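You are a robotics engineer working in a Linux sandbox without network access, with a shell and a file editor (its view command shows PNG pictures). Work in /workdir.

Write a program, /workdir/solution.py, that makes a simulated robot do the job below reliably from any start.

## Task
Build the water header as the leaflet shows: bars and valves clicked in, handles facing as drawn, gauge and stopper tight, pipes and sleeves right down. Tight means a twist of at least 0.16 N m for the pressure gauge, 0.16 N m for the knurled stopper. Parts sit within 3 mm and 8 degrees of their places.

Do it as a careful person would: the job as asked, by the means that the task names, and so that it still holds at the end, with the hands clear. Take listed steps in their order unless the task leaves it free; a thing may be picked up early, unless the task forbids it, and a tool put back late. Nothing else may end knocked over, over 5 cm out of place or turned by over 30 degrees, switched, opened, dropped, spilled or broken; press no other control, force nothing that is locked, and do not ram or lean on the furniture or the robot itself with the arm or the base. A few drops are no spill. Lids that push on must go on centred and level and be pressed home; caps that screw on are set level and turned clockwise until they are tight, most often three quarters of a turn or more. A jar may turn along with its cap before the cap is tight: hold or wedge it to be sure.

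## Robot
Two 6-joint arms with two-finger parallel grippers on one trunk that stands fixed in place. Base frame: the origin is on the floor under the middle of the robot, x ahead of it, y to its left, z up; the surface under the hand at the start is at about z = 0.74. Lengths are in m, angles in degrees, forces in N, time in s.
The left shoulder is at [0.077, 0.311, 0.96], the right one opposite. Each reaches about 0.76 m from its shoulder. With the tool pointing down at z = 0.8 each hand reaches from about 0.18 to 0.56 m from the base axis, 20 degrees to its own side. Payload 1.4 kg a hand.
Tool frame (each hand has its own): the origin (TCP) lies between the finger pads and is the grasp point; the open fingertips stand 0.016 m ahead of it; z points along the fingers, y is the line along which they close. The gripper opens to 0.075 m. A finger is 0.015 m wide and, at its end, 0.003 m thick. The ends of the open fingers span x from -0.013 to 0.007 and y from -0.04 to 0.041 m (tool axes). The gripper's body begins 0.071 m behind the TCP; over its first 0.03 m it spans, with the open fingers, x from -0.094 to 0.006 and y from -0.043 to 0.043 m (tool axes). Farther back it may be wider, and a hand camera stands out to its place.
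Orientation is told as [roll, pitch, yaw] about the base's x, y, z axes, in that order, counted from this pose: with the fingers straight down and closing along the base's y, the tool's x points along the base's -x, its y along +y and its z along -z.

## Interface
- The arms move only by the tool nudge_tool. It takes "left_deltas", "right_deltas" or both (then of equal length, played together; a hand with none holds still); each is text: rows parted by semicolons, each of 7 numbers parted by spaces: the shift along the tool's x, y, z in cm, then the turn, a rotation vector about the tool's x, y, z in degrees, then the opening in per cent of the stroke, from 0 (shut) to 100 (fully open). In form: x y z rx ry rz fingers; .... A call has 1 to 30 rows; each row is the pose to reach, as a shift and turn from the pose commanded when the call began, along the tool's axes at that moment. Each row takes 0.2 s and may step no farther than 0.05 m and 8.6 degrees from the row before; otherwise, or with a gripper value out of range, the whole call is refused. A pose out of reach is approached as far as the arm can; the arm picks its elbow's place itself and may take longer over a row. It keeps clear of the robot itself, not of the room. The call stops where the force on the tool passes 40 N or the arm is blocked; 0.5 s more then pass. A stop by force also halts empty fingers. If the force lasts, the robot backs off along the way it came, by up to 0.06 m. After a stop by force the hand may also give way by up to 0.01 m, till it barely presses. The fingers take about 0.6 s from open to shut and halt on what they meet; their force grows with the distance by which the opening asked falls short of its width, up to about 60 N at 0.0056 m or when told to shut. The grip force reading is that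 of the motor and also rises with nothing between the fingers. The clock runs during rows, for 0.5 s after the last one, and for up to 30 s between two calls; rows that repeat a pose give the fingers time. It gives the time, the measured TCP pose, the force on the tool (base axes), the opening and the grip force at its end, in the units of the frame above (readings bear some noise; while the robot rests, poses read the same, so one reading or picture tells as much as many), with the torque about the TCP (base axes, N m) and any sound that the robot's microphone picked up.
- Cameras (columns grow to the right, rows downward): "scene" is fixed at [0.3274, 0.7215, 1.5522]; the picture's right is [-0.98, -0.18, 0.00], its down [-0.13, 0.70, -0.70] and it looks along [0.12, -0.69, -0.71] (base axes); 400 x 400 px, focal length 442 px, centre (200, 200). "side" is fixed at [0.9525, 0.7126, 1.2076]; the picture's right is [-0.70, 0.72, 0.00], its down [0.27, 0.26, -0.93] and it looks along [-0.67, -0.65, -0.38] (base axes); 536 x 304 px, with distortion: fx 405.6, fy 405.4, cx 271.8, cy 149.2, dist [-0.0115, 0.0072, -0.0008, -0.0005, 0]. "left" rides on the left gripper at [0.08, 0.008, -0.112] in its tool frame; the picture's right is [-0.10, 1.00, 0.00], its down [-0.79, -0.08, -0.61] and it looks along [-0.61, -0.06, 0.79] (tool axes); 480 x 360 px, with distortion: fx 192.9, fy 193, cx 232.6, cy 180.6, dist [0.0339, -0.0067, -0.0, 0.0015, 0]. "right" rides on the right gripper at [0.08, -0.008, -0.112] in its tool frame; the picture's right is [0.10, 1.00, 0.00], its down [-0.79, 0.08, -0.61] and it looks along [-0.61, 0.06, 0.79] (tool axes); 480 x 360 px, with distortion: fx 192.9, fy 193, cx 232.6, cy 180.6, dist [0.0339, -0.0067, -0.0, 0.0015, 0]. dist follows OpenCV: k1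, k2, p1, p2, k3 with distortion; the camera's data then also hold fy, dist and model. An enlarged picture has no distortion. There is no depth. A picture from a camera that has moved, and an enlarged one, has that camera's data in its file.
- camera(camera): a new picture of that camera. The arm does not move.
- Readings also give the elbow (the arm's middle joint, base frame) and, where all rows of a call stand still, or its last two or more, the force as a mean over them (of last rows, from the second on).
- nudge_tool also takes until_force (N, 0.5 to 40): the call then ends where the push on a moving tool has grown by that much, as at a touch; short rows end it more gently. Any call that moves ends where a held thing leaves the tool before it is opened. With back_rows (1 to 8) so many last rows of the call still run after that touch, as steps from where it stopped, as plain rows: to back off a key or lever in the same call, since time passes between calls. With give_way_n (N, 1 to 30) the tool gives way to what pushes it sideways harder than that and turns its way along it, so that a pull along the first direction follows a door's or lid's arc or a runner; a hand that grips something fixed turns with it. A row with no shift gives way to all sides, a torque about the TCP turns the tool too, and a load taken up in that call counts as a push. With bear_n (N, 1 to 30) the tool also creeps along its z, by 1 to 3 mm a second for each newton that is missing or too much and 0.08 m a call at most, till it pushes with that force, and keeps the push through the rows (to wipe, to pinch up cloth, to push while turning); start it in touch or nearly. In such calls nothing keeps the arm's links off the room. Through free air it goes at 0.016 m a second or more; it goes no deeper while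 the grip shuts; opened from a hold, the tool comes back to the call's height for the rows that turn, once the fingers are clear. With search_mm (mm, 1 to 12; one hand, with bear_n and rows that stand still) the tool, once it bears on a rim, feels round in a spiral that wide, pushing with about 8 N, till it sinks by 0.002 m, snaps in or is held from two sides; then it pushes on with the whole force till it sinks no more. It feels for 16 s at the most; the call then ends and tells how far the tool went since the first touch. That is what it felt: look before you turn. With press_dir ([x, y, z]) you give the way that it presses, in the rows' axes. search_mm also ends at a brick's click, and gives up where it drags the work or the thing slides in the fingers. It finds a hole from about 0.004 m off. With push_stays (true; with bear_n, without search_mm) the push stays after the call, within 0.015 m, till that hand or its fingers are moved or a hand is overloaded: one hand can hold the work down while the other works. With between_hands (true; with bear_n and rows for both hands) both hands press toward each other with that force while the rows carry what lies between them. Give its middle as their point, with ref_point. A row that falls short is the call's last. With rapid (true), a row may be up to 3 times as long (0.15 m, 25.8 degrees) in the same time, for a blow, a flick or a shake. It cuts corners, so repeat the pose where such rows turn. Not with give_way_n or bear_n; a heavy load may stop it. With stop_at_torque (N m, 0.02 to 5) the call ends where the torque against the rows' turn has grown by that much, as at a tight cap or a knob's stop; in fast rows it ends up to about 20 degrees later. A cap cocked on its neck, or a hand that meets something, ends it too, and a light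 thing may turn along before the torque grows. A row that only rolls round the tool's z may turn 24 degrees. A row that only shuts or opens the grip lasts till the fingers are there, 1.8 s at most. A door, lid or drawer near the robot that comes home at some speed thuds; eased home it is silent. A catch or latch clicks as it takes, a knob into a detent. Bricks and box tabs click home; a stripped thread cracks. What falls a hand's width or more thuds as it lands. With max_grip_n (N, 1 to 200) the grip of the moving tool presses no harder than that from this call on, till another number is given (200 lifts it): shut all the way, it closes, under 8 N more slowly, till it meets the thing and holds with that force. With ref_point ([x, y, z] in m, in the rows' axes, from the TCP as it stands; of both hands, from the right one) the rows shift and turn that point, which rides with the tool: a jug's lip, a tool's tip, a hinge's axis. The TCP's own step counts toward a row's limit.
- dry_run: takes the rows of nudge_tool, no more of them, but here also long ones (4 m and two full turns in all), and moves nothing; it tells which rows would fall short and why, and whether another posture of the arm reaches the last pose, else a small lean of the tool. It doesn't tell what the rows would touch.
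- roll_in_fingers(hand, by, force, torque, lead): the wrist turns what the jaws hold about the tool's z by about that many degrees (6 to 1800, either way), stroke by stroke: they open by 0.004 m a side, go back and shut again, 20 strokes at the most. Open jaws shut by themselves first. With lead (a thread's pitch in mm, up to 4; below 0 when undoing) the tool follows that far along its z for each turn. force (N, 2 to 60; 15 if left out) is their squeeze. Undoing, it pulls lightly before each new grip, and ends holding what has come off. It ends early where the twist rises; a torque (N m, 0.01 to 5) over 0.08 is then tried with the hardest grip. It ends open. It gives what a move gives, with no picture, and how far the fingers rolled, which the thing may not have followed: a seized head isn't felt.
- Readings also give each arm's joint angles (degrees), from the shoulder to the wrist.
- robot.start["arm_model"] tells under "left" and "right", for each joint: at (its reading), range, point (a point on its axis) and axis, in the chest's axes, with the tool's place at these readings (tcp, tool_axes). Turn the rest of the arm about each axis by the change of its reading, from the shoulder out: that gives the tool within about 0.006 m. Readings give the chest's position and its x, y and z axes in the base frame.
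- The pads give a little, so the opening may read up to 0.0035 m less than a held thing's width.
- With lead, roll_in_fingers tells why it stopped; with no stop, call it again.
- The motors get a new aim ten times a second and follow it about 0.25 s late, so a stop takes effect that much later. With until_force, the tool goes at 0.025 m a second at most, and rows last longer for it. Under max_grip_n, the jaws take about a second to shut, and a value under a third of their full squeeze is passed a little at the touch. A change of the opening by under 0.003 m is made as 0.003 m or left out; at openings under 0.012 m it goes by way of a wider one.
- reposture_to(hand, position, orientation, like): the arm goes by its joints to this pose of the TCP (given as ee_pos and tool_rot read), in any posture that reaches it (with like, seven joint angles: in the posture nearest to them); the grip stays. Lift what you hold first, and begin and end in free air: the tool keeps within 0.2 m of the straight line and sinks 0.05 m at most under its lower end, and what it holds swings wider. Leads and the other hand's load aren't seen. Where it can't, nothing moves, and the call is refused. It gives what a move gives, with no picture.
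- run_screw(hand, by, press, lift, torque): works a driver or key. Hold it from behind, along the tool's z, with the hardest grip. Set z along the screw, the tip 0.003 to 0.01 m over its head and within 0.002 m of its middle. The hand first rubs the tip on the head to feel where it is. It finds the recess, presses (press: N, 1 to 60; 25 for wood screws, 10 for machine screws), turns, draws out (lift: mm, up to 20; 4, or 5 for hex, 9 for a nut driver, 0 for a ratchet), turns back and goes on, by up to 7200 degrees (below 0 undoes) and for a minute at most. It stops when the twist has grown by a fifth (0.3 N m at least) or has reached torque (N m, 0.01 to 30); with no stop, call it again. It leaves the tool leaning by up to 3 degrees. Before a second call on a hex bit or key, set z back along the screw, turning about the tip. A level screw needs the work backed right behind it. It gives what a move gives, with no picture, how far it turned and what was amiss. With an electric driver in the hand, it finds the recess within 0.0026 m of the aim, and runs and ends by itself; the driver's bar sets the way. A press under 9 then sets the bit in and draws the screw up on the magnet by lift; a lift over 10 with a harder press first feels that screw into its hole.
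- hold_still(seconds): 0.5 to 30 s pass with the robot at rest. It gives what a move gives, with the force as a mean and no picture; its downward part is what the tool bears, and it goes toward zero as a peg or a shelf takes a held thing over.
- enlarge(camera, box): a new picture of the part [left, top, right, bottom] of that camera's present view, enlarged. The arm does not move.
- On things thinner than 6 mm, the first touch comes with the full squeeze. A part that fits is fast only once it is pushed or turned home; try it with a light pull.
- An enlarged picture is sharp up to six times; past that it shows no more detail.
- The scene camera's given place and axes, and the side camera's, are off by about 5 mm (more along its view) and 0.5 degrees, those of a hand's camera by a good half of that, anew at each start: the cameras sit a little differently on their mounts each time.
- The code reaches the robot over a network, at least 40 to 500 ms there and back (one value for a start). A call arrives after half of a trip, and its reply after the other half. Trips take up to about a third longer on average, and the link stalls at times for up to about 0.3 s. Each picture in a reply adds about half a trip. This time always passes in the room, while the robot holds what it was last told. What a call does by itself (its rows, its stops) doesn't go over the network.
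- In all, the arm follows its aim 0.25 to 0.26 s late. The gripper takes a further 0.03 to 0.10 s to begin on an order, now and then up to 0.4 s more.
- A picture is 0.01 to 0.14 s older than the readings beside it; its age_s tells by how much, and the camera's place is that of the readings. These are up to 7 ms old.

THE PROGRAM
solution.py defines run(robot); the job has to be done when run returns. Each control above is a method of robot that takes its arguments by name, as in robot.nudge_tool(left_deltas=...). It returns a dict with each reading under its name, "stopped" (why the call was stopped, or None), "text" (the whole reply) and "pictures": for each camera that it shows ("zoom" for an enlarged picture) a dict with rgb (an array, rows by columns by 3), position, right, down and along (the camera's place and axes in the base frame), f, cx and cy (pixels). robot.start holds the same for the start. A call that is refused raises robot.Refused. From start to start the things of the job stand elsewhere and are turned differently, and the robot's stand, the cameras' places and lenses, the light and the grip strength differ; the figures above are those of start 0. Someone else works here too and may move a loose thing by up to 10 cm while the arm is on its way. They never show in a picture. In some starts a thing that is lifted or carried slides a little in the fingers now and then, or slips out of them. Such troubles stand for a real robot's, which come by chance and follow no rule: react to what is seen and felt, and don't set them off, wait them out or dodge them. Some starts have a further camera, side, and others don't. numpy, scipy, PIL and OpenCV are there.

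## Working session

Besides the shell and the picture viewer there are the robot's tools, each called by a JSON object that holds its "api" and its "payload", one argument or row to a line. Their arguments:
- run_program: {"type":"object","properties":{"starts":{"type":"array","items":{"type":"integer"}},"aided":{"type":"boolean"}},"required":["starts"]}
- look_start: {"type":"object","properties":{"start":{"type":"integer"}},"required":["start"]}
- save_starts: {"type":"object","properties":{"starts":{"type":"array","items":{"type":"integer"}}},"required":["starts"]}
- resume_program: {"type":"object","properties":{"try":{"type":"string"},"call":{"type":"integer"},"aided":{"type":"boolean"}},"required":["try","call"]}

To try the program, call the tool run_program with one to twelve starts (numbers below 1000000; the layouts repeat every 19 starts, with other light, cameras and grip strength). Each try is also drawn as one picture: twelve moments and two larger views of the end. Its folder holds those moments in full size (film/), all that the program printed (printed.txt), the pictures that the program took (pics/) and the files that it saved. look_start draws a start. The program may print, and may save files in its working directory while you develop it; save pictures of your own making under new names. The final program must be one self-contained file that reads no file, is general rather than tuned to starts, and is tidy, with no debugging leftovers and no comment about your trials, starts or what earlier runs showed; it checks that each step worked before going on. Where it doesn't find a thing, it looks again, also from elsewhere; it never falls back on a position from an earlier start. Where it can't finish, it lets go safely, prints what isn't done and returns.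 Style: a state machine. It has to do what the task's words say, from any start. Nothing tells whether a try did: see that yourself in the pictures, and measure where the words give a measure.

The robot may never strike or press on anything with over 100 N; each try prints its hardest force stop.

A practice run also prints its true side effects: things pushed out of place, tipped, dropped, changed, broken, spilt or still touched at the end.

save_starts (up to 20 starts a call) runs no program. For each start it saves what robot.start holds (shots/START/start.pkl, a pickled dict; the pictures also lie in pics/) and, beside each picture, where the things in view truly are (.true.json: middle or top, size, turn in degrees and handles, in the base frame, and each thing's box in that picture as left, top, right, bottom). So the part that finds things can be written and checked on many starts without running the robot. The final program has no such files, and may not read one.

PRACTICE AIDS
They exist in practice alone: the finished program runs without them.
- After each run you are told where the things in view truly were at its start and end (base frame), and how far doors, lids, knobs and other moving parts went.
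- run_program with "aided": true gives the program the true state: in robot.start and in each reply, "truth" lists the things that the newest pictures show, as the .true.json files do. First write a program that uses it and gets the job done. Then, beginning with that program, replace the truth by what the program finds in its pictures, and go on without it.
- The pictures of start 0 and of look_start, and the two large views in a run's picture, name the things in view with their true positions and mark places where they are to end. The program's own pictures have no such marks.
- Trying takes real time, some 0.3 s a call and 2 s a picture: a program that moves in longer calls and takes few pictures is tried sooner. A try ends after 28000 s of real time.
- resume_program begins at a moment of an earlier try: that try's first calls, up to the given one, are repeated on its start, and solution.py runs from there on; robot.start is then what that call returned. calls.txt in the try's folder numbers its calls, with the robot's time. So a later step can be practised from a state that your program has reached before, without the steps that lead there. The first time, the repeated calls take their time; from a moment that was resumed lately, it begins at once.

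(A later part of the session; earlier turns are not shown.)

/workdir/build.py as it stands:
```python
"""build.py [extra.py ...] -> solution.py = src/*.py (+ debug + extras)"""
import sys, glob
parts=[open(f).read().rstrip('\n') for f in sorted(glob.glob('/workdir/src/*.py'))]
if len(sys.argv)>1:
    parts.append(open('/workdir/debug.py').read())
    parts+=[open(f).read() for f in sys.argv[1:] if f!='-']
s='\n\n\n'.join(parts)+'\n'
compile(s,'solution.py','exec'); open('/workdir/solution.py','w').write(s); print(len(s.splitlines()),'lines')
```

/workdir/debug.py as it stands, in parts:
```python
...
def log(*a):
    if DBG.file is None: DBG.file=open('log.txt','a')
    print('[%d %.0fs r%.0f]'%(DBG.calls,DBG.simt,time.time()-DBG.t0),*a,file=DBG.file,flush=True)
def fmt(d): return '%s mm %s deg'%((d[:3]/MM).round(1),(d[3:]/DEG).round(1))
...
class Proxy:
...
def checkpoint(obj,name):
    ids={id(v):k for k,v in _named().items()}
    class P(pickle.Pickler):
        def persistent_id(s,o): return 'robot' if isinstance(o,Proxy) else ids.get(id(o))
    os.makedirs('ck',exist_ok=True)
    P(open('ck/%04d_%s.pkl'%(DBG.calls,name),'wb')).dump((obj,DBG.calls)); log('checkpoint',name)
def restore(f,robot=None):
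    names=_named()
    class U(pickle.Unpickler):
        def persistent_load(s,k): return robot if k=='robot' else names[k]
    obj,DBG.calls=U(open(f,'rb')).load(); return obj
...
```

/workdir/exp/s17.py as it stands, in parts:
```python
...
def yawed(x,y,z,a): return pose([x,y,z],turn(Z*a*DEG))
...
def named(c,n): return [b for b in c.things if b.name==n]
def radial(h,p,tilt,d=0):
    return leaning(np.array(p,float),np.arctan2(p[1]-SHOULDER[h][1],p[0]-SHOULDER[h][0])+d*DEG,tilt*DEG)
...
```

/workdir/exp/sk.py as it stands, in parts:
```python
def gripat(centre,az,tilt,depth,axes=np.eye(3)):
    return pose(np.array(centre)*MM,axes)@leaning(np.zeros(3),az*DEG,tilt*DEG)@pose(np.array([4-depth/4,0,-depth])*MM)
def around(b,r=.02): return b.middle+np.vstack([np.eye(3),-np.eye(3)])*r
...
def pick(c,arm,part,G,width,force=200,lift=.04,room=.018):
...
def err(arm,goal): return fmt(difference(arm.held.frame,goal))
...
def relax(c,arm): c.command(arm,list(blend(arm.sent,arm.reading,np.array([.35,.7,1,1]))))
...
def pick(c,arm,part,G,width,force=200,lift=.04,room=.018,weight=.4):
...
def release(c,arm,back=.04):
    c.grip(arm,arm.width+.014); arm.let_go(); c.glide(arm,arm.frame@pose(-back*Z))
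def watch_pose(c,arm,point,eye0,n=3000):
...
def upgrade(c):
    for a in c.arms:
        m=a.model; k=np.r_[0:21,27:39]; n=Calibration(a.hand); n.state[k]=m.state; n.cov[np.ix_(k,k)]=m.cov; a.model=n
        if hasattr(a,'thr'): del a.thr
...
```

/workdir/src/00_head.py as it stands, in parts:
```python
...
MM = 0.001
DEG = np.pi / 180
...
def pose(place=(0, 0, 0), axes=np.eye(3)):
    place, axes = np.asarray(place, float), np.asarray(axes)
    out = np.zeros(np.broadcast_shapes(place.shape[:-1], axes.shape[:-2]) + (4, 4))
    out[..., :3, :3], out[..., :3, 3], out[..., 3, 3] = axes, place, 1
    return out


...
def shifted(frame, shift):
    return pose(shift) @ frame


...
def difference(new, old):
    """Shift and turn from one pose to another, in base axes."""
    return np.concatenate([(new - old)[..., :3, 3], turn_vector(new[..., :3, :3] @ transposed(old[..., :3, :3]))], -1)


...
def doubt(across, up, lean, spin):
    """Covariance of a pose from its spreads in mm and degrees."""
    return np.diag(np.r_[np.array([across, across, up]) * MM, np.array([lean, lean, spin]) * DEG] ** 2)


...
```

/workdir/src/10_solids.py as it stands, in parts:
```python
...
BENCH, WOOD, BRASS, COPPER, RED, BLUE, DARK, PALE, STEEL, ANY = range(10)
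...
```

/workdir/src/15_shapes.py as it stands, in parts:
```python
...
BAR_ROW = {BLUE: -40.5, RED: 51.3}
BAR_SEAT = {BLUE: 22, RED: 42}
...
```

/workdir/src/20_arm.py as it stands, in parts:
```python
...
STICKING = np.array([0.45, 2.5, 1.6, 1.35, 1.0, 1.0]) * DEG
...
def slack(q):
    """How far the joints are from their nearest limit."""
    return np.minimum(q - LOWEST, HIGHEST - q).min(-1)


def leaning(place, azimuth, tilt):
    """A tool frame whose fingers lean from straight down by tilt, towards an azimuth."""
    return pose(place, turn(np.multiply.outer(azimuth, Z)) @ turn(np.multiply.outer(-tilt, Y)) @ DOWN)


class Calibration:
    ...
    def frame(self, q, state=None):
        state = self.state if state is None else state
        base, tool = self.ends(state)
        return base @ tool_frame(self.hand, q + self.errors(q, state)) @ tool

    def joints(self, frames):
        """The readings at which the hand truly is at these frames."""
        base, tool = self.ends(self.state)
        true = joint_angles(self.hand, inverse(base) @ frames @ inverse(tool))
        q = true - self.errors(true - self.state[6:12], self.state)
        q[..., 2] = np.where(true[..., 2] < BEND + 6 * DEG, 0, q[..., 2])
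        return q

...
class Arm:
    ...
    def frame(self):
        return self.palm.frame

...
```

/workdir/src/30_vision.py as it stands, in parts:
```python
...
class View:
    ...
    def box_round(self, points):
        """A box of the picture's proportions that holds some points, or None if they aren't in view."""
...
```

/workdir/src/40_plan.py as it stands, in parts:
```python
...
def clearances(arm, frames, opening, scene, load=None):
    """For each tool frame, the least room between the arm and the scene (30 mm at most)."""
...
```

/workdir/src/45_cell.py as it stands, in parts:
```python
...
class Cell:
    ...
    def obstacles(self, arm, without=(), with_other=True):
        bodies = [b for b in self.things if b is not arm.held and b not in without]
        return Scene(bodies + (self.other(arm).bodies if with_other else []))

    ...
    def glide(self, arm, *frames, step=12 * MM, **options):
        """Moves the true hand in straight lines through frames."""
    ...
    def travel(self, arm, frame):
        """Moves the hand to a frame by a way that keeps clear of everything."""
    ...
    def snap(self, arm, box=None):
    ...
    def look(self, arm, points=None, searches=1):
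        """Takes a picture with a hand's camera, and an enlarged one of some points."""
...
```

```bash
cd /workdir && cat exp/sk.py exp/e14.py exp/e15.py exp/e16.py; ls runs data shots | head -100; ls -la exp | tail -40
```

```text
def gripat(centre,az,tilt,depth,axes=np.eye(3)):
    return pose(np.array(centre)*MM,axes)@leaning(np.zeros(3),az*DEG,tilt*DEG)@pose(np.array([4-depth/4,0,-depth])*MM)
def around(b,r=.02): return b.middle+np.vstack([np.eye(3),-np.eye(3)])*r
def approach(c,arm,target,back,tol=(2,2),tries=3):
    bias=np.zeros(6)
    for i in range(tries):
        path=arm.model.joints(blend(arm.frame,target,np.array([.25,.5,.7,.85,.95,1])))
        c.follow(arm,path+bias*np.array([.3,.6,1,1,1,1])[:,None]); e=difference(arm.frame,target)
        log('approach',fmt(e),'dq',(arm.q-path[-1])/DEG)
        if norm(e[:2])<tol[0]*MM and abs(e[2])<tol[1]*MM: break
        if i<tries-1: bias+=.8*(path[-1]-arm.q); c.glide(arm,back)
def pick(c,arm,part,G,width,force=200,lift=.04,room=.018):
    c.grip(arm,width+room)
    c.travel(arm,part.frame@G@pose(-.035*Z))
    part.cov=part.cov+doubt(1,.5,.5,1)
    c.look(arm,around(part,min(part.shape.size,.05)))
    T=part.frame@G; approach(c,arm,T,T@pose(-.03*Z))
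    c.grip(arm,0,force); c.command(arm,[arm.sent]*2); log('gripped',arm.width,fmt(difference(arm.frame,T)))
    arm.hold(part); part.cov=doubt(1.5,1.5,2,2)
    c.glide(arm,shifted(arm.frame,lift*Z)); c.look(arm,around(part,min(part.shape.size,.05)))
    log('grasp vs plan',fmt(difference(arm.grasp,G)),'F',arm.force)
def err(arm,goal): return fmt(difference(arm.held.frame,goal))
def push(c,arm,point,forces,goal=None):
    for F in forces:
        q=arm.q+arm.strain(arm.q,-F*Z,carry(inverse(arm.frame),point)); T=tool_frame(arm.hand,q)
        c.command(arm,list(blend(arm.sent,T,np.array([.35,.7,1,1,1]))))
        log('push',F,'F',arm.force,desc(arm.frame),err(arm,goal) if goal is not None else '',c.stopped)
        if c.stopped or 'heard' in c.text: break
def relax(c,arm): c.command(arm,list(blend(arm.sent,arm.reading,np.array([.35,.7,1,1]))))
def lags(arm): return (joint_angles(arm.hand,arm.sent)-arm.q-arm.droop(arm.q))/DEG
GAIN=np.array([1.0,1,.8,1.0,1.4,1.4])
def rest(arm): return arm.q+arm.lag.mean(0)+arm.droop(arm.q)
def tap(c,arm,dq):
    if not hasattr(arm,'thr'): arm.thr=np.array([[.6,2.5,1.5,1.6,1.4,1.4]]*2)*DEG
    side=(dq>0).astype(int); J=np.arange(6); q=arm.q; s=np.sign(dq)
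    base=rest(arm); c.strive(arm,np.array([base+s*(arm.thr[side,J]+GAIN*abs(dq)),base+dq]))
    got=arm.q-q
    arm.thr[side,J]+=abs(s)*np.clip(.7*GAIN*(abs(dq)-s*got)+.15*DEG*(s*got<.3*abs(dq)),-.4*DEG,.35*DEG)
    log('   tap',dq/DEG,'got',got/DEG)
def landing(arm,entry,W):
    """joint changes that put the held part at entry"""
    G=inverse(arm.grasp); free=[0,1,3,4,5]; q=arm.q.copy()
    for it in range(3):
        F=arm.model.frame(q)@G; J=(difference(arm.model.frame(q+1e-5*np.eye(6))@G,F)/1e-5)[free]*W
        q[free]+=np.linalg.solve(J@J.T+np.diag(np.array([.004,0,.004,.008,.008])**2),J@(difference(entry,F)*W)-np.array([.004,0,.004,.008,.008])**2*(q-arm.q)[free])
    p=arm.q.copy()
    for it in range(3):
        F=arm.model.frame(p)@G; p[1]+=(entry-F)[2,3]/((arm.model.frame(p+1e-5*np.eye(6)[1])@G-F)[2,3]/1e-5)
    return q-arm.q,difference(arm.model.frame(p)@G,entry),p
def line_up(c,arm,entry,W,tol,n=10):
    for i in range(n):
        dq,e,p=landing(arm,entry,W); log('line',fmt(e),'height %.1f'%((arm.held.frame-entry)[2,3]/MM))
        if norm(e[:2])+W[5]*abs(e[5])<tol: return True
        dq[1]=0; dq[abs(dq)<np.array([.03,0,0,.06,.12,.15])*DEG]=0
        tap(c,arm,np.clip(dq,-1.2*DEG,1.2*DEG))
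def drop(c,arm,entry,W,depth):
    dq,e,p=landing(arm,shifted(entry,-depth*Z),W); base=rest(arm); d=np.eye(6)[1]*(p-arm.q)
    lag=np.eye(6)[1]*(arm.lag[1]-arm.lag[0])/2
    c.strive(arm,np.array([base+lag+d*s for s in(.25,.5,.75,1,1)])); log('dropped',err(arm,entry),arm.force,lags(arm))
def shove(arm,F,point):
    out=unit((point-SHOULDER[arm.hand])*[1,1,0]); P=carry(inverse(arm.frame),point)
    for r in np.arange(0,.7,.05):
        dq=arm.strain(arm.q,F*(r*out-Z),P)
        if abs(dq[3:]).max()<7*DEG: break
    return dq
def push(c,arm,point,forces,goal=None,part=None):
    for F in forces:
        T=tool_frame(arm.hand,arm.q+shove(arm,F,point))
        c.command(arm,list(blend(arm.sent,T,np.array([.5,1,1,1]))))
        log('push',F,'F',arm.force,desc(arm.frame),err(arm,goal) if goal is not None else '',c.stopped)
        if c.stopped or 'heard' in c.text: break
def truth(n): return [t for t in DBG.truth if t['name']==n]

def settle(c,arm,T,tol=(1.2,1.2),n=6):
    W=np.array([1,1,1,.02,.02,.02]); lam=np.array([.004,.004,.05,.004,.012,.012])**2
    for i in range(n):
        e=difference(T,arm.frame); log('settle',fmt(-e))
        if norm(e[:2])<tol[0]*MM and abs(e[2])<tol[1]*MM: return
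        J=difference(arm.model.frame(arm.q+1e-5*np.eye(6)),arm.frame)/1e-5*W
        dq=np.linalg.solve(J@J.T+np.diag(lam),J@(e*W)); dq[abs(dq)<np.array([.03,.06,.3,.1,.2,.3])*DEG]=0
        tap(c,arm,np.clip(dq,-1.2*DEG,1.2*DEG))
def pick(c,arm,part,G,width,force=200,lift=.04,room=.018,weight=.4):
    c.grip(arm,width+room)
    c.travel(arm,part.frame@G@pose(-.035*Z))
    part.cov=part.cov+doubt(1,.1,.1,1)
    c.look(arm,around(part,min(part.shape.size,.05)))
    T=part.frame@G; c.glide(arm,shifted(T,.001*Z),step=.008); settle(c,arm,T)
    c.grip(arm,0,force); c.command(arm,[arm.sent]); log('gripped',arm.width,fmt(difference(arm.frame,T)))
    arm.hold(part); part.cov=doubt(1,.7,1.5,1.5); arm.weight=weight
    c.glide(arm,shifted(arm.frame,lift*Z)); c.look(arm,around(part,min(part.shape.size,.05)))
    log('grasp vs plan',fmt(difference(arm.grasp,G)),'F',arm.force)
def release(c,arm,back=.04):
    c.grip(arm,arm.width+.014); arm.let_go(); c.glide(arm,arm.frame@pose(-back*Z))
def watch_pose(c,arm,point,eye0,n=3000):
    az=RNG.uniform(-np.pi,np.pi,n); tilt=RNG.uniform(35,88,n)*DEG; d=RNG.uniform(.17,.36,n)
    T=leaning(np.zeros(3),az,tilt)@pose(np.zeros(3),turn(np.outer(RNG.normal(size=n)*30*DEG,Z)))
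    ray=T[:,:3,:3]@unit(np.array([-.25,0,1])); T[:,:3,3]=point-ray*d[:,None]-T[:,:3,:3]@arm.camera[:3,3]
    q=arm.model.joints(T); cross=abs(np.cross(ray,unit((point-eye0)*[1,1,0]))[:,2])
    cost=np.where(slack(q)>8*DEG,d/.15+3*(1-cross)+.3*abs(q[:,4:]).sum(1),np.inf); best=np.argsort(cost)[:150]; best=best[np.isfinite(cost[best])]
    sc=c.obstacles(arm); room=clearances(arm,T[best],.075,sc)
    for i in best[room>.025]:
        eye=point-ray[i]*d[i]; depth=sc.cast(eye,unit(point+np.array([[0,0,.005],[0,0,-.005],[0,0,0]])-eye))[0]
        if depth.min()>d[i]-.02: log('watch',desc(T[i]),'d',d[i],'cross',cross[i]); return T[i]
def stereo(c,L,R,zoom,loose):
    views=[]
    for a in(L,R):
        v=c.snap(a); views+=[v,c.snap(a,v.box_round(zoom))]
    for a in c.arms: a.palm.cov=a.model.doubt(a.q)+doubt(1,1,.2,.2)
    for b in loose: b.cov=doubt(1.5,1,1.5,1.5)
    F=Fit(views,c.things+L.bodies[:3]+R.bodies[:3],c.things).run(1,3)
    for v,o in zip(views,F.outlines): DBG.fits+=1; cv2.imwrite('st%d.jpg'%DBG.fits,draw(v,o))

def upgrade(c):
    for a in c.arms:
        m=a.model; k=np.r_[0:21,27:39]; n=Calibration(a.hand); n.state[k]=m.state; n.cov[np.ix_(k,k)]=m.cov; a.model=n
        if hasattr(a,'thr'): del a.thr
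def stereo(c,L,R,zoom,wide=False):
    views=[]
    for a in(L,R):
        if wide: v=c.snap(a); views.append(v); a.lens=v
        a.lens.frame=a.frame@a.camera; views.append(c.snap(a,a.lens.box_round(zoom)))
    c.fit(views,int(wide))
def insert(c,L,R,part,base,mouth,name,tol=.0004,off=np.zeros(3)):
    W=np.array([1,1,1,.025,.025,.0])
    def entry():
        F=base.frame@mouth; return shifted(pose(F[:3,3],turn_onto(part.frame[:3,2],F[:3,2])@part.frame[:3,:3]),off)
    zoom=carry(base.frame@mouth,np.vstack([np.eye(3),-np.eye(3)])*.025)
    c.travel(L,shifted(base.frame@mouth,.03*Z)@L.grasp); c.look(L)
    c.travel(R,watch_pose(c,R,zoom.mean(0),(L.frame@L.camera)[:3,3])); c.look(R)
    c.glide(L,shifted(entry(),[.002,0,.008])@L.grasp,step=.007)
    part.cov=part.cov+doubt(1.5,.7,1.5,.1); base.cov=base.cov+doubt(1,.5,1.5,.5)
    stereo(c,L,R,zoom,True); checkpoint(c,name+'hover')
    for i in range(4):
        line_up(c,L,entry(),W,tol); stereo(c,L,R,zoom); e=landing(L,entry(),W)[1]; log('check',fmt(e))
        if norm(e[:2])<tol*1.3: break
    checkpoint(c,name+'lined')
    drop(c,L,entry(),W,.007); stereo(c,L,R,zoom); log('seen',err(L,entry())); checkpoint(c,name+'dropped')
def run(robot):
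    robot=Proxy(robot); DBG.pics=False
    c=restore('/workdir/runs/022_start17/ck/0232_sleevehover.pkl',robot); L,R=c.arms
    for a in c.arms: a.sticking=np.array([STICKING]*2); a.model.state[21]=.07*DEG
    s=L.held; p=named(c,'red pipe stub')[1]; mouth=p.frame@pose([0,0,.08]); zoom=carry(mouth,np.vstack([np.eye(3),-np.eye(3)])*.025)
    out=unit((s.middle-SHOULDER['left'])*[1,1,0]); side=np.cross(Z,out); B=np.array([out,side,Z]); W=np.array([1,1,1,.005,.005,.002]); R0=s.frame[:3,:3]
    def e(): return B@(s.frame[:3,3]-carry(p.frame,[0,0,.08]))/MM
    def entry():
        F=p.frame@pose([0,0,.08]); return pose(F[:3,3],turn_onto(R0[:,2],F[:3,2])@R0)
    def m(): return B@-L.miss(inverse(L.grasp),entry(),True)[0][:3]/MM
    def see(n):
        before=m(); p.cov=p.cov+doubt(.1,.01,.1,.01); stereo(c,L,R,zoom); log('SEE',n,'pred',before[:2],'land',m()[:2],'now',e(),'tilt %.1f'%(angle_between(s.frame[:3,2],p.frame[:3,2])/DEG),'q1 %.2f'%(L.q[0]/DEG))
    for k in range(7):
        c.glide(L,shifted(L.frame,.03*Z),step=.007); c.glide(L,shifted(entry(),[.003,.003,.03])@L.grasp); c.glide(L,shifted(entry(),[0,0,.011])@L.grasp,step=.006); see('hover')
        for i in range(7):
            if e()[2]<3: c.swing(L,-.6*DEG); see('raised')
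            if c.steer(L,inverse(L.grasp),entry(),W,.00028,True,0): break
            c.steer(L,inverse(L.grasp),entry(),W,.00025,True,4); see('lined')
        c.swing(L,L.miss(inverse(L.grasp),shifted(entry(),-.008*Z),True)[2]); see('DROPPED')
def run(robot):
    robot=Proxy(robot); c=Cell(robot); rec=[]; J=np.eye(6)
    for arm,P in zip(c.arms,([.56,.2,.96],[.47,-.15,.90])): c.travel(arm,radial(arm.hand,P,35 if arm.hand=='left' else 20))
    aim=[a.q.copy() for a in c.arms]
    def play(tag,rows):
        k={}
        for a,r in zip(c.arms,rows):
            P=tool_frame(a.hand,np.array(r)); k[a.hand+'_deltas']=a.rows(P); a.sent=P[-1]
        c.call('nudge_tool',**k)
        rec.append((tag,[np.array(r) for r in rows],{k:v for k,v in robot.last.items() if k not in('pictures','truth','text')}))
    def base(j): 
        out=[]
        for a,m in zip(c.arms,aim): m[j]=a.q[j]; out.append(m.copy())
        return out
    play('start',[[m,m] for m in aim])
    for j,amps in((3,np.arange(1.2,2.7,.15)),(0,np.arange(.4,1.1,.08)),(4,np.arange(.9,2.0,.15))):
        for shape in(0,1):
            for A in amps:
                for s in(1,1,-1,-1):
                    e=J[j]*s*DEG; play(('tap',j,shape,A,s),[[b+e*A,b] if shape==0 else [b+e*A,b-e*DRAG[j]/DEG,b] for b in base(j)])
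    for j,back in((3,2.6),(0,1.0),(4,2.0)):
        for n in(1,3):
            for s in(1,-1):
                b0=base(j)
                for i in range(7):
                    t=(DRAG[j]/DEG+RNG.uniform(-.15,.15)); e=J[j]*s*DEG
                    play(('run',j,n,t,s),[[b-e*back]*2+[b+e*(t-x) for x in([0,0] if n==1 else [.6,.3,0,0])] for b in b0])
    pickle.dump(rec,open('rec.pkl','wb'))
def run(robot):
    robot=Proxy(robot); c=Cell(robot); rec=[]; J=np.eye(6); a=c.arms[0]
    c.travel(a,radial('left',[.56,.2,.96],35)); b=a.q.copy()
    def note(tag):
        r=robot.last; rec.append((tag,{k:v for k,v in r.items() if k not in('pictures','truth','text')}))
        log(tag,r['left_ee_pos'],r['left_joint angles'],r['left_ft_force'],r['left_torque'],'R',r['right_ft_force'])
    def play(tag,rows): c.strive(a,np.array(rows)); note(tag)
    play('start',[b,b])
    for i in range(5): play('zero1',[b])
    for i in range(5): play('zero4',[b]*4)
    for i in range(4): c.call('hold_still',seconds=1); note('hold')
    for d in(.01,.05,.2,.6):
        for i in range(5): play('pulse j4 %s'%d,[b+J[3]*d*DEG,b])
    for d in(.01,.05,.2,.6):
        for i in range(5): play('pulse+still j4 %s'%d,[b+J[3]*d*DEG,b,b,b,b])
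    for j in range(6):
        for s in(1,-1,1,-1): play('step j%d %d'%(j+1,s),[b+s*J[j]*DRAG[j]*.6]*4)
    pickle.dump(rec,open('rec.pkl','wb'))
data:
close17
id17
id36
rec17.pkl
rec3.pkl

runs:
002_start0
003_start0
005_start0
005_start1
005_start2
005_start3
005_start4
005_start5
005_start6
005_start7
005_start8
005_start9
006_start10
006_start11
006_start12
006_start13
006_start14
006_start15
006_start16
006_start17
006_start18
007_start17
008_start17
009_start17
010_start17
011_start17
011_start36
011_start55
011_start74
012_start17
013_start17
014_start17
015_start17
016_start17
017_start17
018_start17
019_start17
020_start17
021_start17
022_start17
023_start17
024_start17
025_start17
026_start17
027_start17
028_start17
029_start17
029_start3
030_start17
031_start17

shots:
0
1
10
11
12
13
14
15
16
17
18
19
2
20
3
38
4
5
6
7
8
9
total 136
drwxr-xr-x  2 agent agent 4096 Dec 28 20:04 .
drwxr-xr-x 10 agent agent 4096 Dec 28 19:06 ..
-rw-r--r--  1 agent agent 3540 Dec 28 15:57 base0.py
-rw-r--r--  1 agent agent 7111 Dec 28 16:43 closeups.py
-rw-r--r--  1 agent agent  929 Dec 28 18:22 e1.py
-rw-r--r--  1 agent agent 1034 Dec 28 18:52 e10.py
-rw-r--r--  1 agent agent  825 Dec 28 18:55 e11.py
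-rw-r--r--  1 agent agent  861 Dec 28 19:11 e12.py
-rw-r--r--  1 agent agent  670 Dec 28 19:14 e13.py
-rw-r--r--  1 agent agent 1509 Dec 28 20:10 e14.py
-rw-r--r--  1 agent agent 1438 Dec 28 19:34 e15.py
-rw-r--r--  1 agent agent  977 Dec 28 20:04 e16.py
-rw-r--r--  1 agent agent 1210 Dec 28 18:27 e2.py
-rw-r--r--  1 agent agent  969 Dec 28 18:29 e3.py
-rw-r--r--  1 agent agent  909 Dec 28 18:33 e4.py
-rw-r--r--  1 agent agent  794 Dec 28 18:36 e5.py
-rw-r--r--  1 agent agent 1058 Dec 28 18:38 e6.py
-rw-r--r--  1 agent agent  584 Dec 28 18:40 e7.py
-rw-r--r--  1 agent agent 1621 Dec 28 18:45 e8.py
-rw-r--r--  1 agent agent 1459 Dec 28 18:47 e9.py
-rw-r--r--  1 agent agent  513 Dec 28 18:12 fingers.py
-rw-r--r--  1 agent agent 3034 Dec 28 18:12 fingers2.py
-rw-r--r--  1 agent agent 2947 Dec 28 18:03 ident.py
-rw-r--r--  1 agent agent 1295 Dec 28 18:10 ident_fit.py
-rw-r--r--  1 agent agent 2870 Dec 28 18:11 ident_reg.py
-rw-r--r--  1 agent agent 1834 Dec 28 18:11 ident_reg2.py
-rw-r--r--  1 agent agent 2222 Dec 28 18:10 measure0.py
-rw-r--r--  1 agent agent 4040 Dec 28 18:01 measure1.py
-rw-r--r--  1 agent agent 1868 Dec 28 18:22 s17.py
-rw-r--r--  1 agent agent 8276 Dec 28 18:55 sk.py
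-rw-r--r--  1 agent agent 1238 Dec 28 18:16 t_plan.py
```

```bash
cd /workdir; ls runs/005_start0 runs/006_start17 runs/007_start17 runs/031_start17 shots/0 shots/0/pics data/close17 | head -150; cat exp/e5.py exp/e6.py exp/e8.py; cat tmp/mont.py; nproc; free -m
```

```text
data/close17:
calls.txt
film
film.png
log.pkl
pics
printed.txt
solution.py

runs/005_start0:
calls.txt
film.png
log.pkl
printed.txt
solution.py

runs/006_start17:
calls.txt
film.png
log.pkl
printed.txt
solution.py

runs/007_start17:
calls.txt
film.png
printed.txt
solution.py

runs/031_start17:
calls.txt
film
film.png
log.txt
pics
printed.txt
solution.py

shots/0:
pics
start.pkl

shots/0/pics:
000_left.json
000_left.png
000_left.true.json
000_right.json
000_right.png
000_right.true.json
000_scene.json
000_scene.png
000_scene.true.json
000_side.json
000_side.png
000_side.true.json
def lags(arm): return (joint_angles(arm.hand,arm.sent)-arm.q-arm.droop(arm.q))/DEG
def run(robot):
    robot=Proxy(robot)
    c=restore('/workdir/runs/012_start17/ck/0026_setup.pkl',robot); arm=c.arms[0]
    for a in c.arms: a.lag=np.array([-DRAG,DRAG]); a.weight=0
    T=radial('left',[.58,.085,.88],35); c.travel(arm,T); q0=arm.q
    for j,amps in((3,np.arange(1.2,3.3,.3)),(2,np.arange(1.2,3.0,.3)),(4,np.arange(.8,2.1,.3))):
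        for s in(1,-1):
            out=[]
            for A in amps:
                for rep in range(2):
                    q=arm.q; e=np.eye(6)[j]*s*A*DEG
                    c.strive(arm,np.array([q+e,q])); d=(arm.q-q)/DEG; out.append('%.1f:%.2f(%.2f)'%(A,d[j],abs(np.delete(d,j)).max()))
                if abs(d[j])>.6: break
            log('j',j+1,s,*out)
def run(robot):
    robot=Proxy(robot)
    c=restore('/workdir/runs/013_start17/ck/0038_held.pkl',robot); arm=c.arms[0]; board=named(c,'board')[0]
    for a in c.arms: a.lag=np.array([-DRAG,DRAG]); a.weight=0
    arm.weight=3.5
    bar=arm.held; goal=board.frame@pose(np.array([BAR_ROW[RED],0,BAR_SEAT[RED]+13.5])*MM); entry=shifted(goal,.0185*Z)
    c.travel(arm,shifted(goal,.06*Z)@arm.grasp); bar.cov=doubt(1,1,1,1); c.look(arm)
    c.glide(arm,shifted(entry,[.003,0,.012])@arm.grasp,step=.007); c.look(arm); W=np.array([1,1,1,.04,.01,.08])
    line_up(c,arm,entry,W,.0007); bar.cov=doubt(1,1,1,1); c.look(arm); line_up(c,arm,entry,W,.0007)
    drop(c,arm,entry,W,.008); c.look(arm); log('seen',err(arm,goal)); checkpoint(c,'dropped')
    push(c,arm,bar.middle,[1,4,8,12,15],goal); relax(c,arm); bar.cov=doubt(1,1,1,1);c.look(arm); log('seen',err(arm,goal)); checkpoint(c,'pushed')
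    c.grip(arm,.04); arm.let_go(); c.glide(arm,arm.frame@pose(-.05*Z)); bar.cov=doubt(1,2,1,1); c.look(arm); log('end',fmt(difference(bar.frame,goal))); checkpoint(c,'end')
def run(robot):
    robot=Proxy(robot)
    c=restore('/workdir/runs/018_start17/ck/0076_pressed.pkl',robot); L,R=c.arms; board=named(c,'board')[0]; bar=named(c,'hot water bar')[0]
    bar.frame=board.frame@pose(np.array([BAR_ROW[RED],0,BAR_SEAT[RED]+13.5])*MM); bar.cov=doubt(.3,.2,.2,.2)
    c.travel(L,radial('left',[.42,.3,.97],20))
    v=named(c,'red handled valve')[0]; G=gripat((0,0,41),5,25,3)
    pick(c,R,v,G,.023)
    st=yawed(.40,-.02,.74,0); c.travel(R,shifted(st,.03*Z)@R.grasp); c.look(R)
    c.glide(R,shifted(st,.002*Z)@R.grasp,step=.007); log('down',err(R,st)); c.glide(R,shifted(st,-.004*Z)@R.grasp,free=False); log('down',err(R,st),R.force)
    relax(c,R); release(c,R); v.cov=doubt(2,1,3,3); c.look(R,around(v)); log('stood',fmt(difference(v.frame,st)))
    c.travel(R,radial('right',[.36,-.3,.97],20)); checkpoint(c,'stood')
    G=gripat((0,0,41),-25,35,3); pick(c,L,v,G,.023)
    goal=bar.frame@pose([0,.06,.015]); entry=shifted(goal,.013*Z)
    c.travel(L,shifted(entry,.035*Z)@L.grasp); c.look(L)
    c.glide(L,shifted(entry,[.002,0,.008])@L.grasp,step=.007); c.look(L,around(v)-[0,0,.02]); W=np.array([1,1,1,.025,.025,.01])
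    line_up(c,L,entry,W,.0007); c.look(L,around(v)-[0,0,.02]); line_up(c,L,entry,W,.0007); checkpoint(c,'lined')
    drop(c,L,entry,W,.008); c.look(L); log('seen',err(L,goal)); checkpoint(c,'dropped')
    push(c,L,v.middle,[3,6,9,12,15,18,21,24,27],goal); relax(c,L); v.cov=doubt(1,1,1,1); c.look(L); log('seen',err(L,goal)); checkpoint(c,'pushed')
    release(c,L); v.cov=doubt(1,2,2,2); c.look(L,around(v)); log('end',fmt(difference(v.frame,goal))); checkpoint(c,'end')
import cv2, numpy as np, sys
def mont(files,out,cols=2,scale=1.0):
    ims=[cv2.imread(f) for f in files]
    ims=[cv2.resize(i,None,fx=scale,fy=scale,interpolation=cv2.INTER_CUBIC) for i in ims]
    h=max(i.shape[0] for i in ims); w=max(i.shape[1] for i in ims)
    rows=(len(ims)+cols-1)//cols
    M=np.zeros((rows*h,cols*w,3),np.uint8)
    for k,i in enumerate(ims):
        r,c=divmod(k,cols)
        M[r*h:r*h+i.shape[0],c*w:c*w+i.shape[1]]=i
        cv2.putText(M,files[k][-28:],(c*w+3,r*h+12),cv2.FONT_HERSHEY_SIMPLEX,0.4,(0,255,0),1)
    cv2.imwrite(out,M)
if __name__=='__main__':
    mont(sys.argv[4:],sys.argv[1],int(sys.argv[2]),float(sys.argv[3]))
2
               total        used        free      shared  buff/cache   available
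Mem:            3984         246        3835          13          55        3738
Swap:              0           0           0
```

View /workdir/start0/pics/000_scene.png

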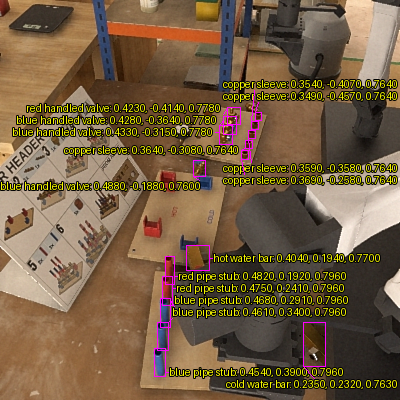

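View /workdir/start0/pics/000_side.png

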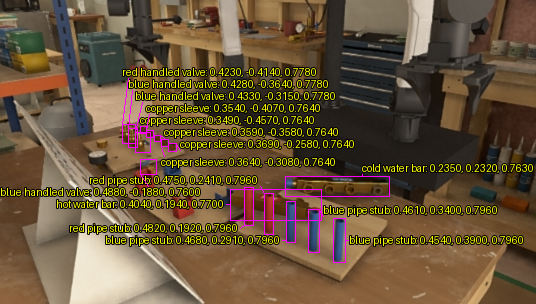

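```bash
cd /workdir && ls data/close17/pics | grep png | tr '\n' ' '; ls data/id17/pics | grep png | wc -l; cat runs/031_start17/printed.txt | head -30; cat shots/0/pics/000_scene.true.json | head -c 1500
```

```text
000_left.png 000_right.png 000_scene.png 000_side.png 002_right.png 003_zoom.png 004_zoom.png 005_zoom.png 006_zoom.png 009_right.png 010_zoom.png 011_zoom.png 012_zoom.png 013_zoom.png 015_right.png 016_zoom.png 017_zoom.png 018_zoom.png 019_zoom.png 020_zoom.png 023_right.png 024_zoom.png 025_zoom.png 026_zoom.png 027_zoom.png 028_zoom.png 030_right.png 031_zoom.png 032_zoom.png 033_zoom.png 034_zoom.png 038_left.png 039_zoom.png 040_zoom.png 041_zoom.png 042_zoom.png 045_left.png 046_zoom.png 047_zoom.png 048_zoom.png 050_left.png 051_zoom.png 052_zoom.png 053_zoom.png 054_zoom.png 057_left.png 058_zoom.png 059_zoom.png 060_zoom.png 062_left.png 063_zoom.png 064_zoom.png 065_zoom.png 068_left.png 069_zoom.png 070_zoom.png 071_zoom.png 072_zoom.png 073_zoom.png 075_left.png 076_zoom.png 077_zoom.png 078_zoom.png 079_zoom.png 080_zoom.png 084_right.png 085_zoom.png 089_right.png 090_zoom.png 092_right.png 093_zoom.png 095_right.png 096_zoom.png 098_right.png 099_zoom.png 105
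{"time_s": 0.0, "things": [{"name": "blue pipe stub", "centre": [0.454, 0.39, 0.796], "size": [0.016, 0.016, 0.08], "yaw": -82.0, "tilt": 0, "foot_top_z": [0.756, 0.836], "box": [154, 348, 165, 376]}, {"name": "copper sleeve", "centre": [0.349, -0.457, 0.764], "size": [0.02, 0.02, 0.016], "yaw": -96.0, "tilt": 0, "foot_top_z": [0.756, 0.772], "box": [255, 112, 261, 120]}, {"name": "blue pipe stub", "centre": [0.461, 0.34, 0.796], "size": [0.016, 0.016, 0.08], "yaw": -82.0, "tilt": 0, "foot_top_z": [0.756, 0.836], "box": [157, 322, 168, 350]}, {"name": "copper sleeve", "centre": [0.354, -0.407, 0.764], "size": [0.02, 0.02, 0.016], "yaw": -96.0, "tilt": 0, "foot_top_z": [0.756, 0.772], "box": [251, 121, 258, 129]}, {"name": "blue pipe stub", "centre": [0.468, 0.291, 0.796], "size": [0.016, 0.016, 0.08], "yaw": -82.0, "tilt": 0, "foot_top_z": [0.756, 0.836], "box": [160, 298, 170, 327]}, {"name": "copper sleeve", "centre": [0.359, -0.358, 0.764], "size": [0.02, 0.02, 0.016], "yaw": -96.0, "tilt": 0, "foot_top_z": [0.756, 0.772], "box": [248, 130, 255, 138]}, {"name": "red pipe stub", "centre": [0.475, 0.241, 0.796], "size": [0.016, 0.016, 0.08], "yaw": -82.0, "tilt": 0, "foot_top_z": [0.756, 0.836], "box": [162, 276, 172, 305]}, {"name": "copper sleeve", "centre": [0.364, -0.308, 0.764], "size": [0.02, 0.02, 0.016], "yaw": -96.0, "tilt": 0, "foot_top_z": [0.756, 0.772], "box": [245, 140, 252, 148]}, {"name": "red pipe stub", "centre": [0.482, 0.192, 0.796], "size": [0.016, 0.016
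```

```bash
cd /workdir && cd data/close17/pics && python /workdir/tmp/mont.py /workdir/tmp/m.png 4 0.8 003_zoom.png 004_zoom.png 005_zoom.png 006_zoom.png 010_zoom.png 011_zoom.png 012_zoom.png 013_zoom.png 016_zoom.png 017_zoom.png 018_zoom.png 019_zoom.png 020_zoom.png 024_zoom.png 025_zoom.png 026_zoom.png
```

```text
(no output)
```

View /workdir/tmp/m.png

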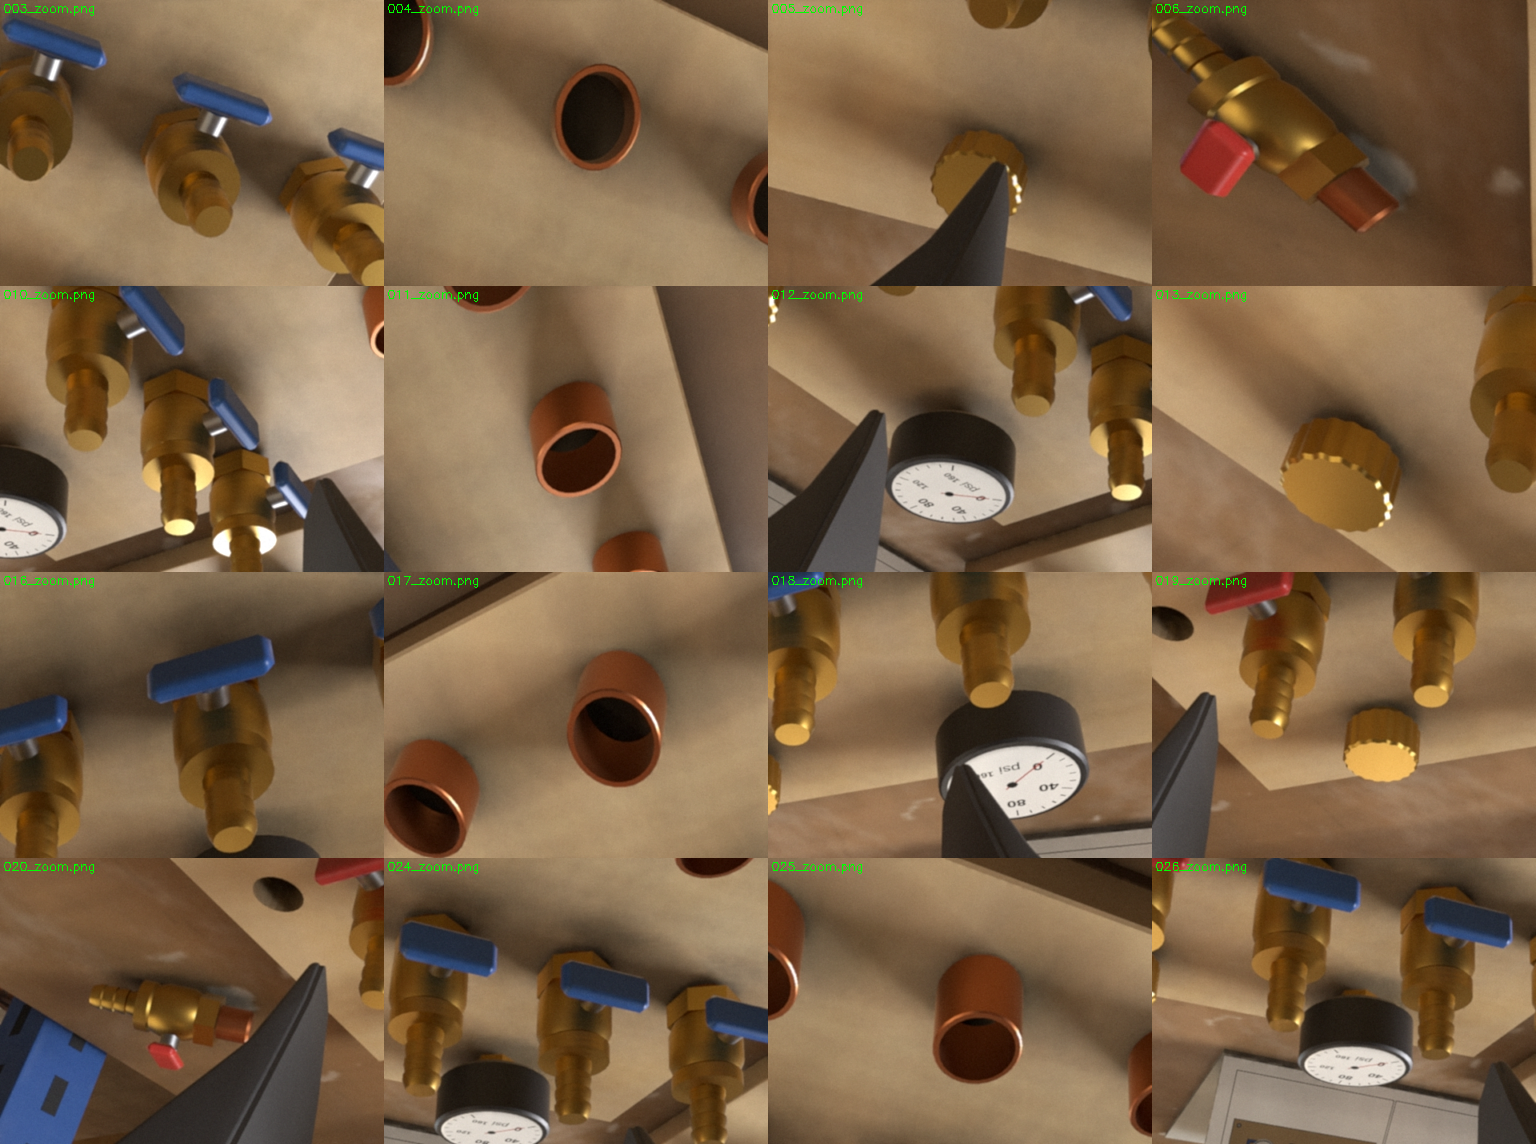

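```bash
cd /workdir && cd data/close17/pics && python /workdir/tmp/mont.py /workdir/tmp/m.png 4 0.8 039_zoom.png 040_zoom.png 041_zoom.png 042_zoom.png 046_zoom.png 047_zoom.png 048_zoom.png 051_zoom.png 052_zoom.png 053_zoom.png 054_zoom.png 058_zoom.png 085_zoom.png 090_zoom.png 093_zoom.png 096_zoom.png; cat /workdir/runs/018_start17/calls.txt | tail -5; ls /workdir/runs/018_start17/ck
```

```text
95 123.8 s nudge_tool
96 125.0 s nudge_tool
97 126.4 s nudge_tool
98 127.8 s nudge_tool
99 128.0 s camera
0076_pressed.pkl
0088_pressed.pkl
0099_pressed.pkl
```

View /workdir/tmp/m.png

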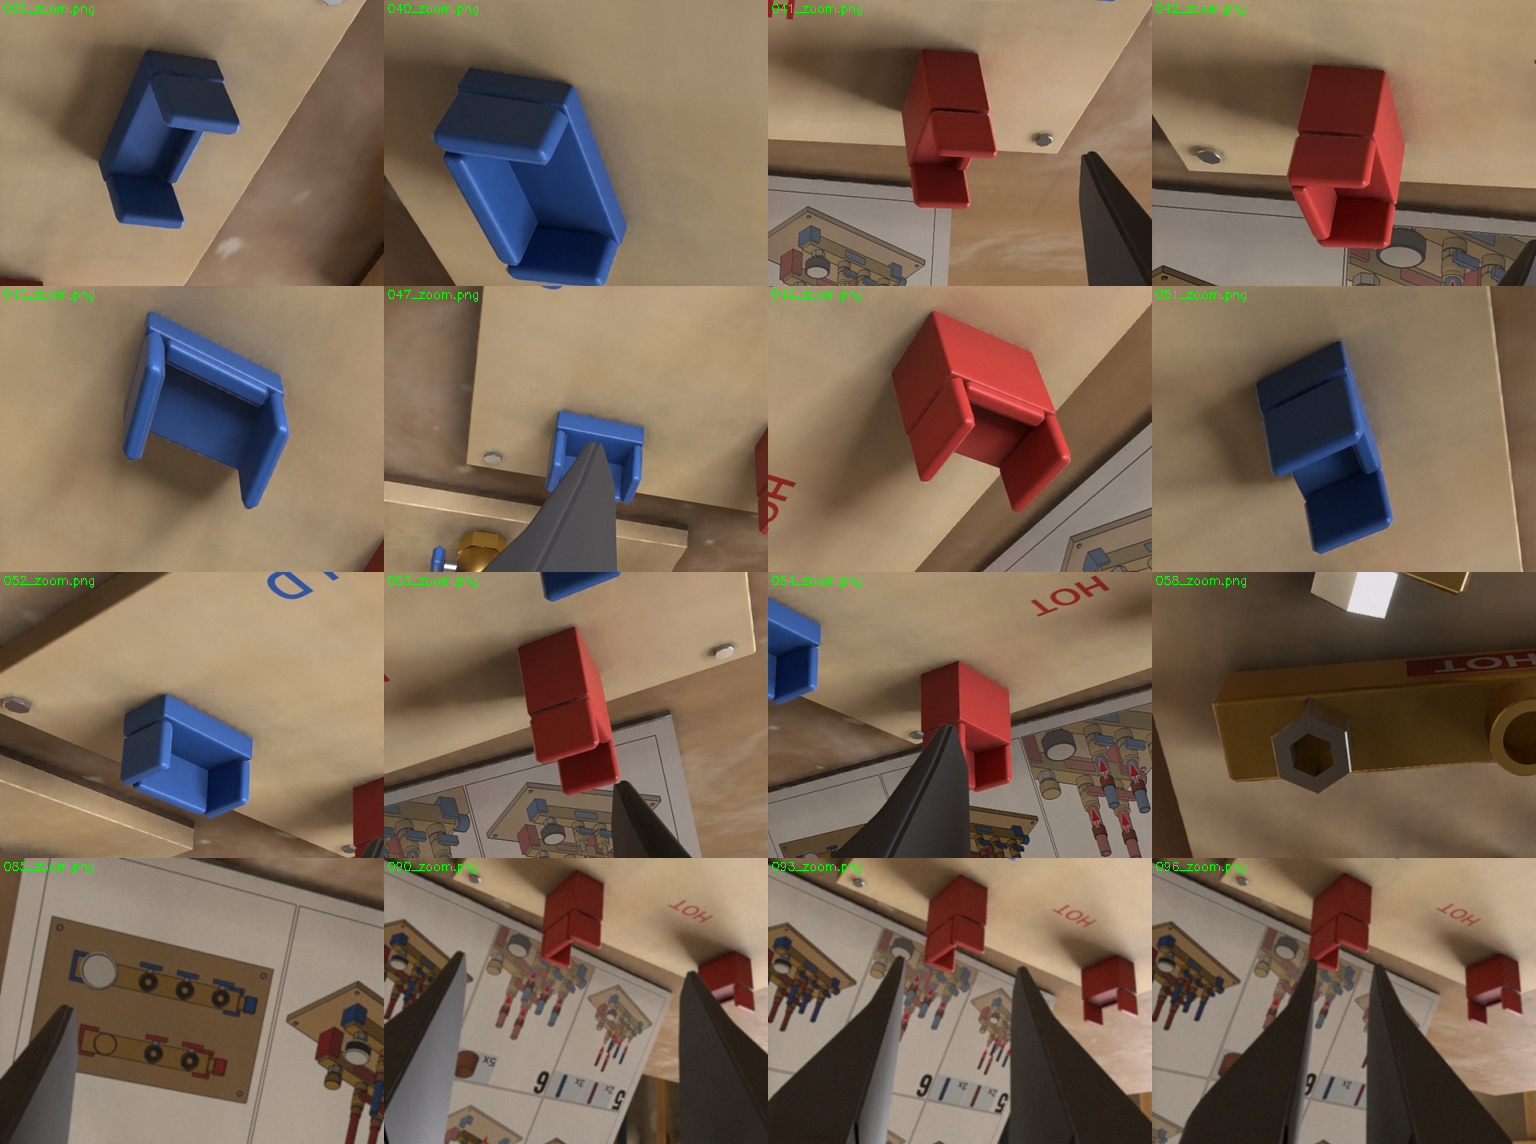

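```bash
cd /workdir && cat > exp/e17.py <<'EOF'
def best_grip(c,arm,part,centre,tilts,depth,width):
    opts=[(az,t) for az in range(-180,180,8) for t in tilts]
    G=np.array([gripat(centre,az,t,depth) for az,t in opts]); T=part.frame@G
    ok=np.minimum(slack(arm.model.joints(T)),slack(arm.model.joints(T@pose(-.04*Z))))>6*DEG
    room=np.minimum(*(clearances(arm,F,width+.016,c.obstacles(arm,[part])) for F in (T,T@pose(-.03*Z))))
    i=np.argmax(np.where(ok,np.minimum(room,.008)-.002*abs(arm.model.joints(T)[:,4:]).sum(1),-1)); log('grip',opts[i],room[i]); return G[i]
def photo(c,L,R,part):
    zoom=around(part,.03)
    for k,(p,az) in enumerate((([.42,-.06,.93],35),([.42,-.06,.93],-10))):
        c.travel(R,shifted(leaning(np.array(p),az*DEG,45*DEG),0*Z)); zoom=around(part,.028)
        if k==0:
            T=leaning(np.array([.44,.08,.965]),-90*DEG,62*DEG)
            c.travel(L,watch_pose(c,L,part.middle,(R.frame@R.camera)[:3,3])); 
        vs=[]
        for a in (L,R):
            v=c.snap(a); z=c.snap(a,v.box_round(zoom)); vs+=[v,z]
        pickle.dump((vs[1::2],part.frame),open('photo_%s_%d.pkl'%(part.name,k),'wb')) if 0 else None
        checkpoint((c,vs),'photo_%s%d'%(part.name,k))
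def run(robot):
    robot=Proxy(robot)
    c=restore('/workdir/runs/018_start17/ck/0076_pressed.pkl',robot); upgrade(c); L,R=c.arms; board=named(c,'board')[0]; bar=named(c,'hot water bar')[0]
    for a in c.arms: a.sticking=np.array([STICKING]*2)
    bar.frame=board.frame@pose(np.array([BAR_ROW[RED],0,BAR_SEAT[RED]+13.5])*MM); bar.cov=doubt(.3,.2,.2,.2)
    c.travel(L,radial('left',[.42,.3,.97],20))
    g=named(c,'gauge')[0]; home=g.frame
    pick(c,R,g,best_grip(c,R,g,(0,0,32),(30,40),4,.044),.044,30,weight=.8); photo(c,L,R,g)
    c.travel(L,radial('left',[.42,.3,.97],20))
    st=yawed(.33,-.03,.74,0); c.travel(R,shifted(st,.03*Z)@R.grasp); c.look(R)
    c.glide(R,shifted(st,.002*Z)@R.grasp,step=.007); log('down',err(R,st)); c.glide(R,shifted(st,-.006*Z)@R.grasp,free=False); log('down',err(R,st),R.force)
    relax(c,R); release(c,R); g.cov=doubt(2,3,3,3); c.look(R,around(g,.03)); log('stood',fmt(difference(g.frame,st)))
    s=named(c,'stopper')[0]
    pick(c,R,s,best_grip(c,R,s,(0,0,23),(45,50),3,.027),.027,30); photo(c,L,R,s)
    checkpoint(c,'stopper')
EOF
python build.py exp/s17.py exp/sk.py exp/e17.py
```

```text
1508 lines
```

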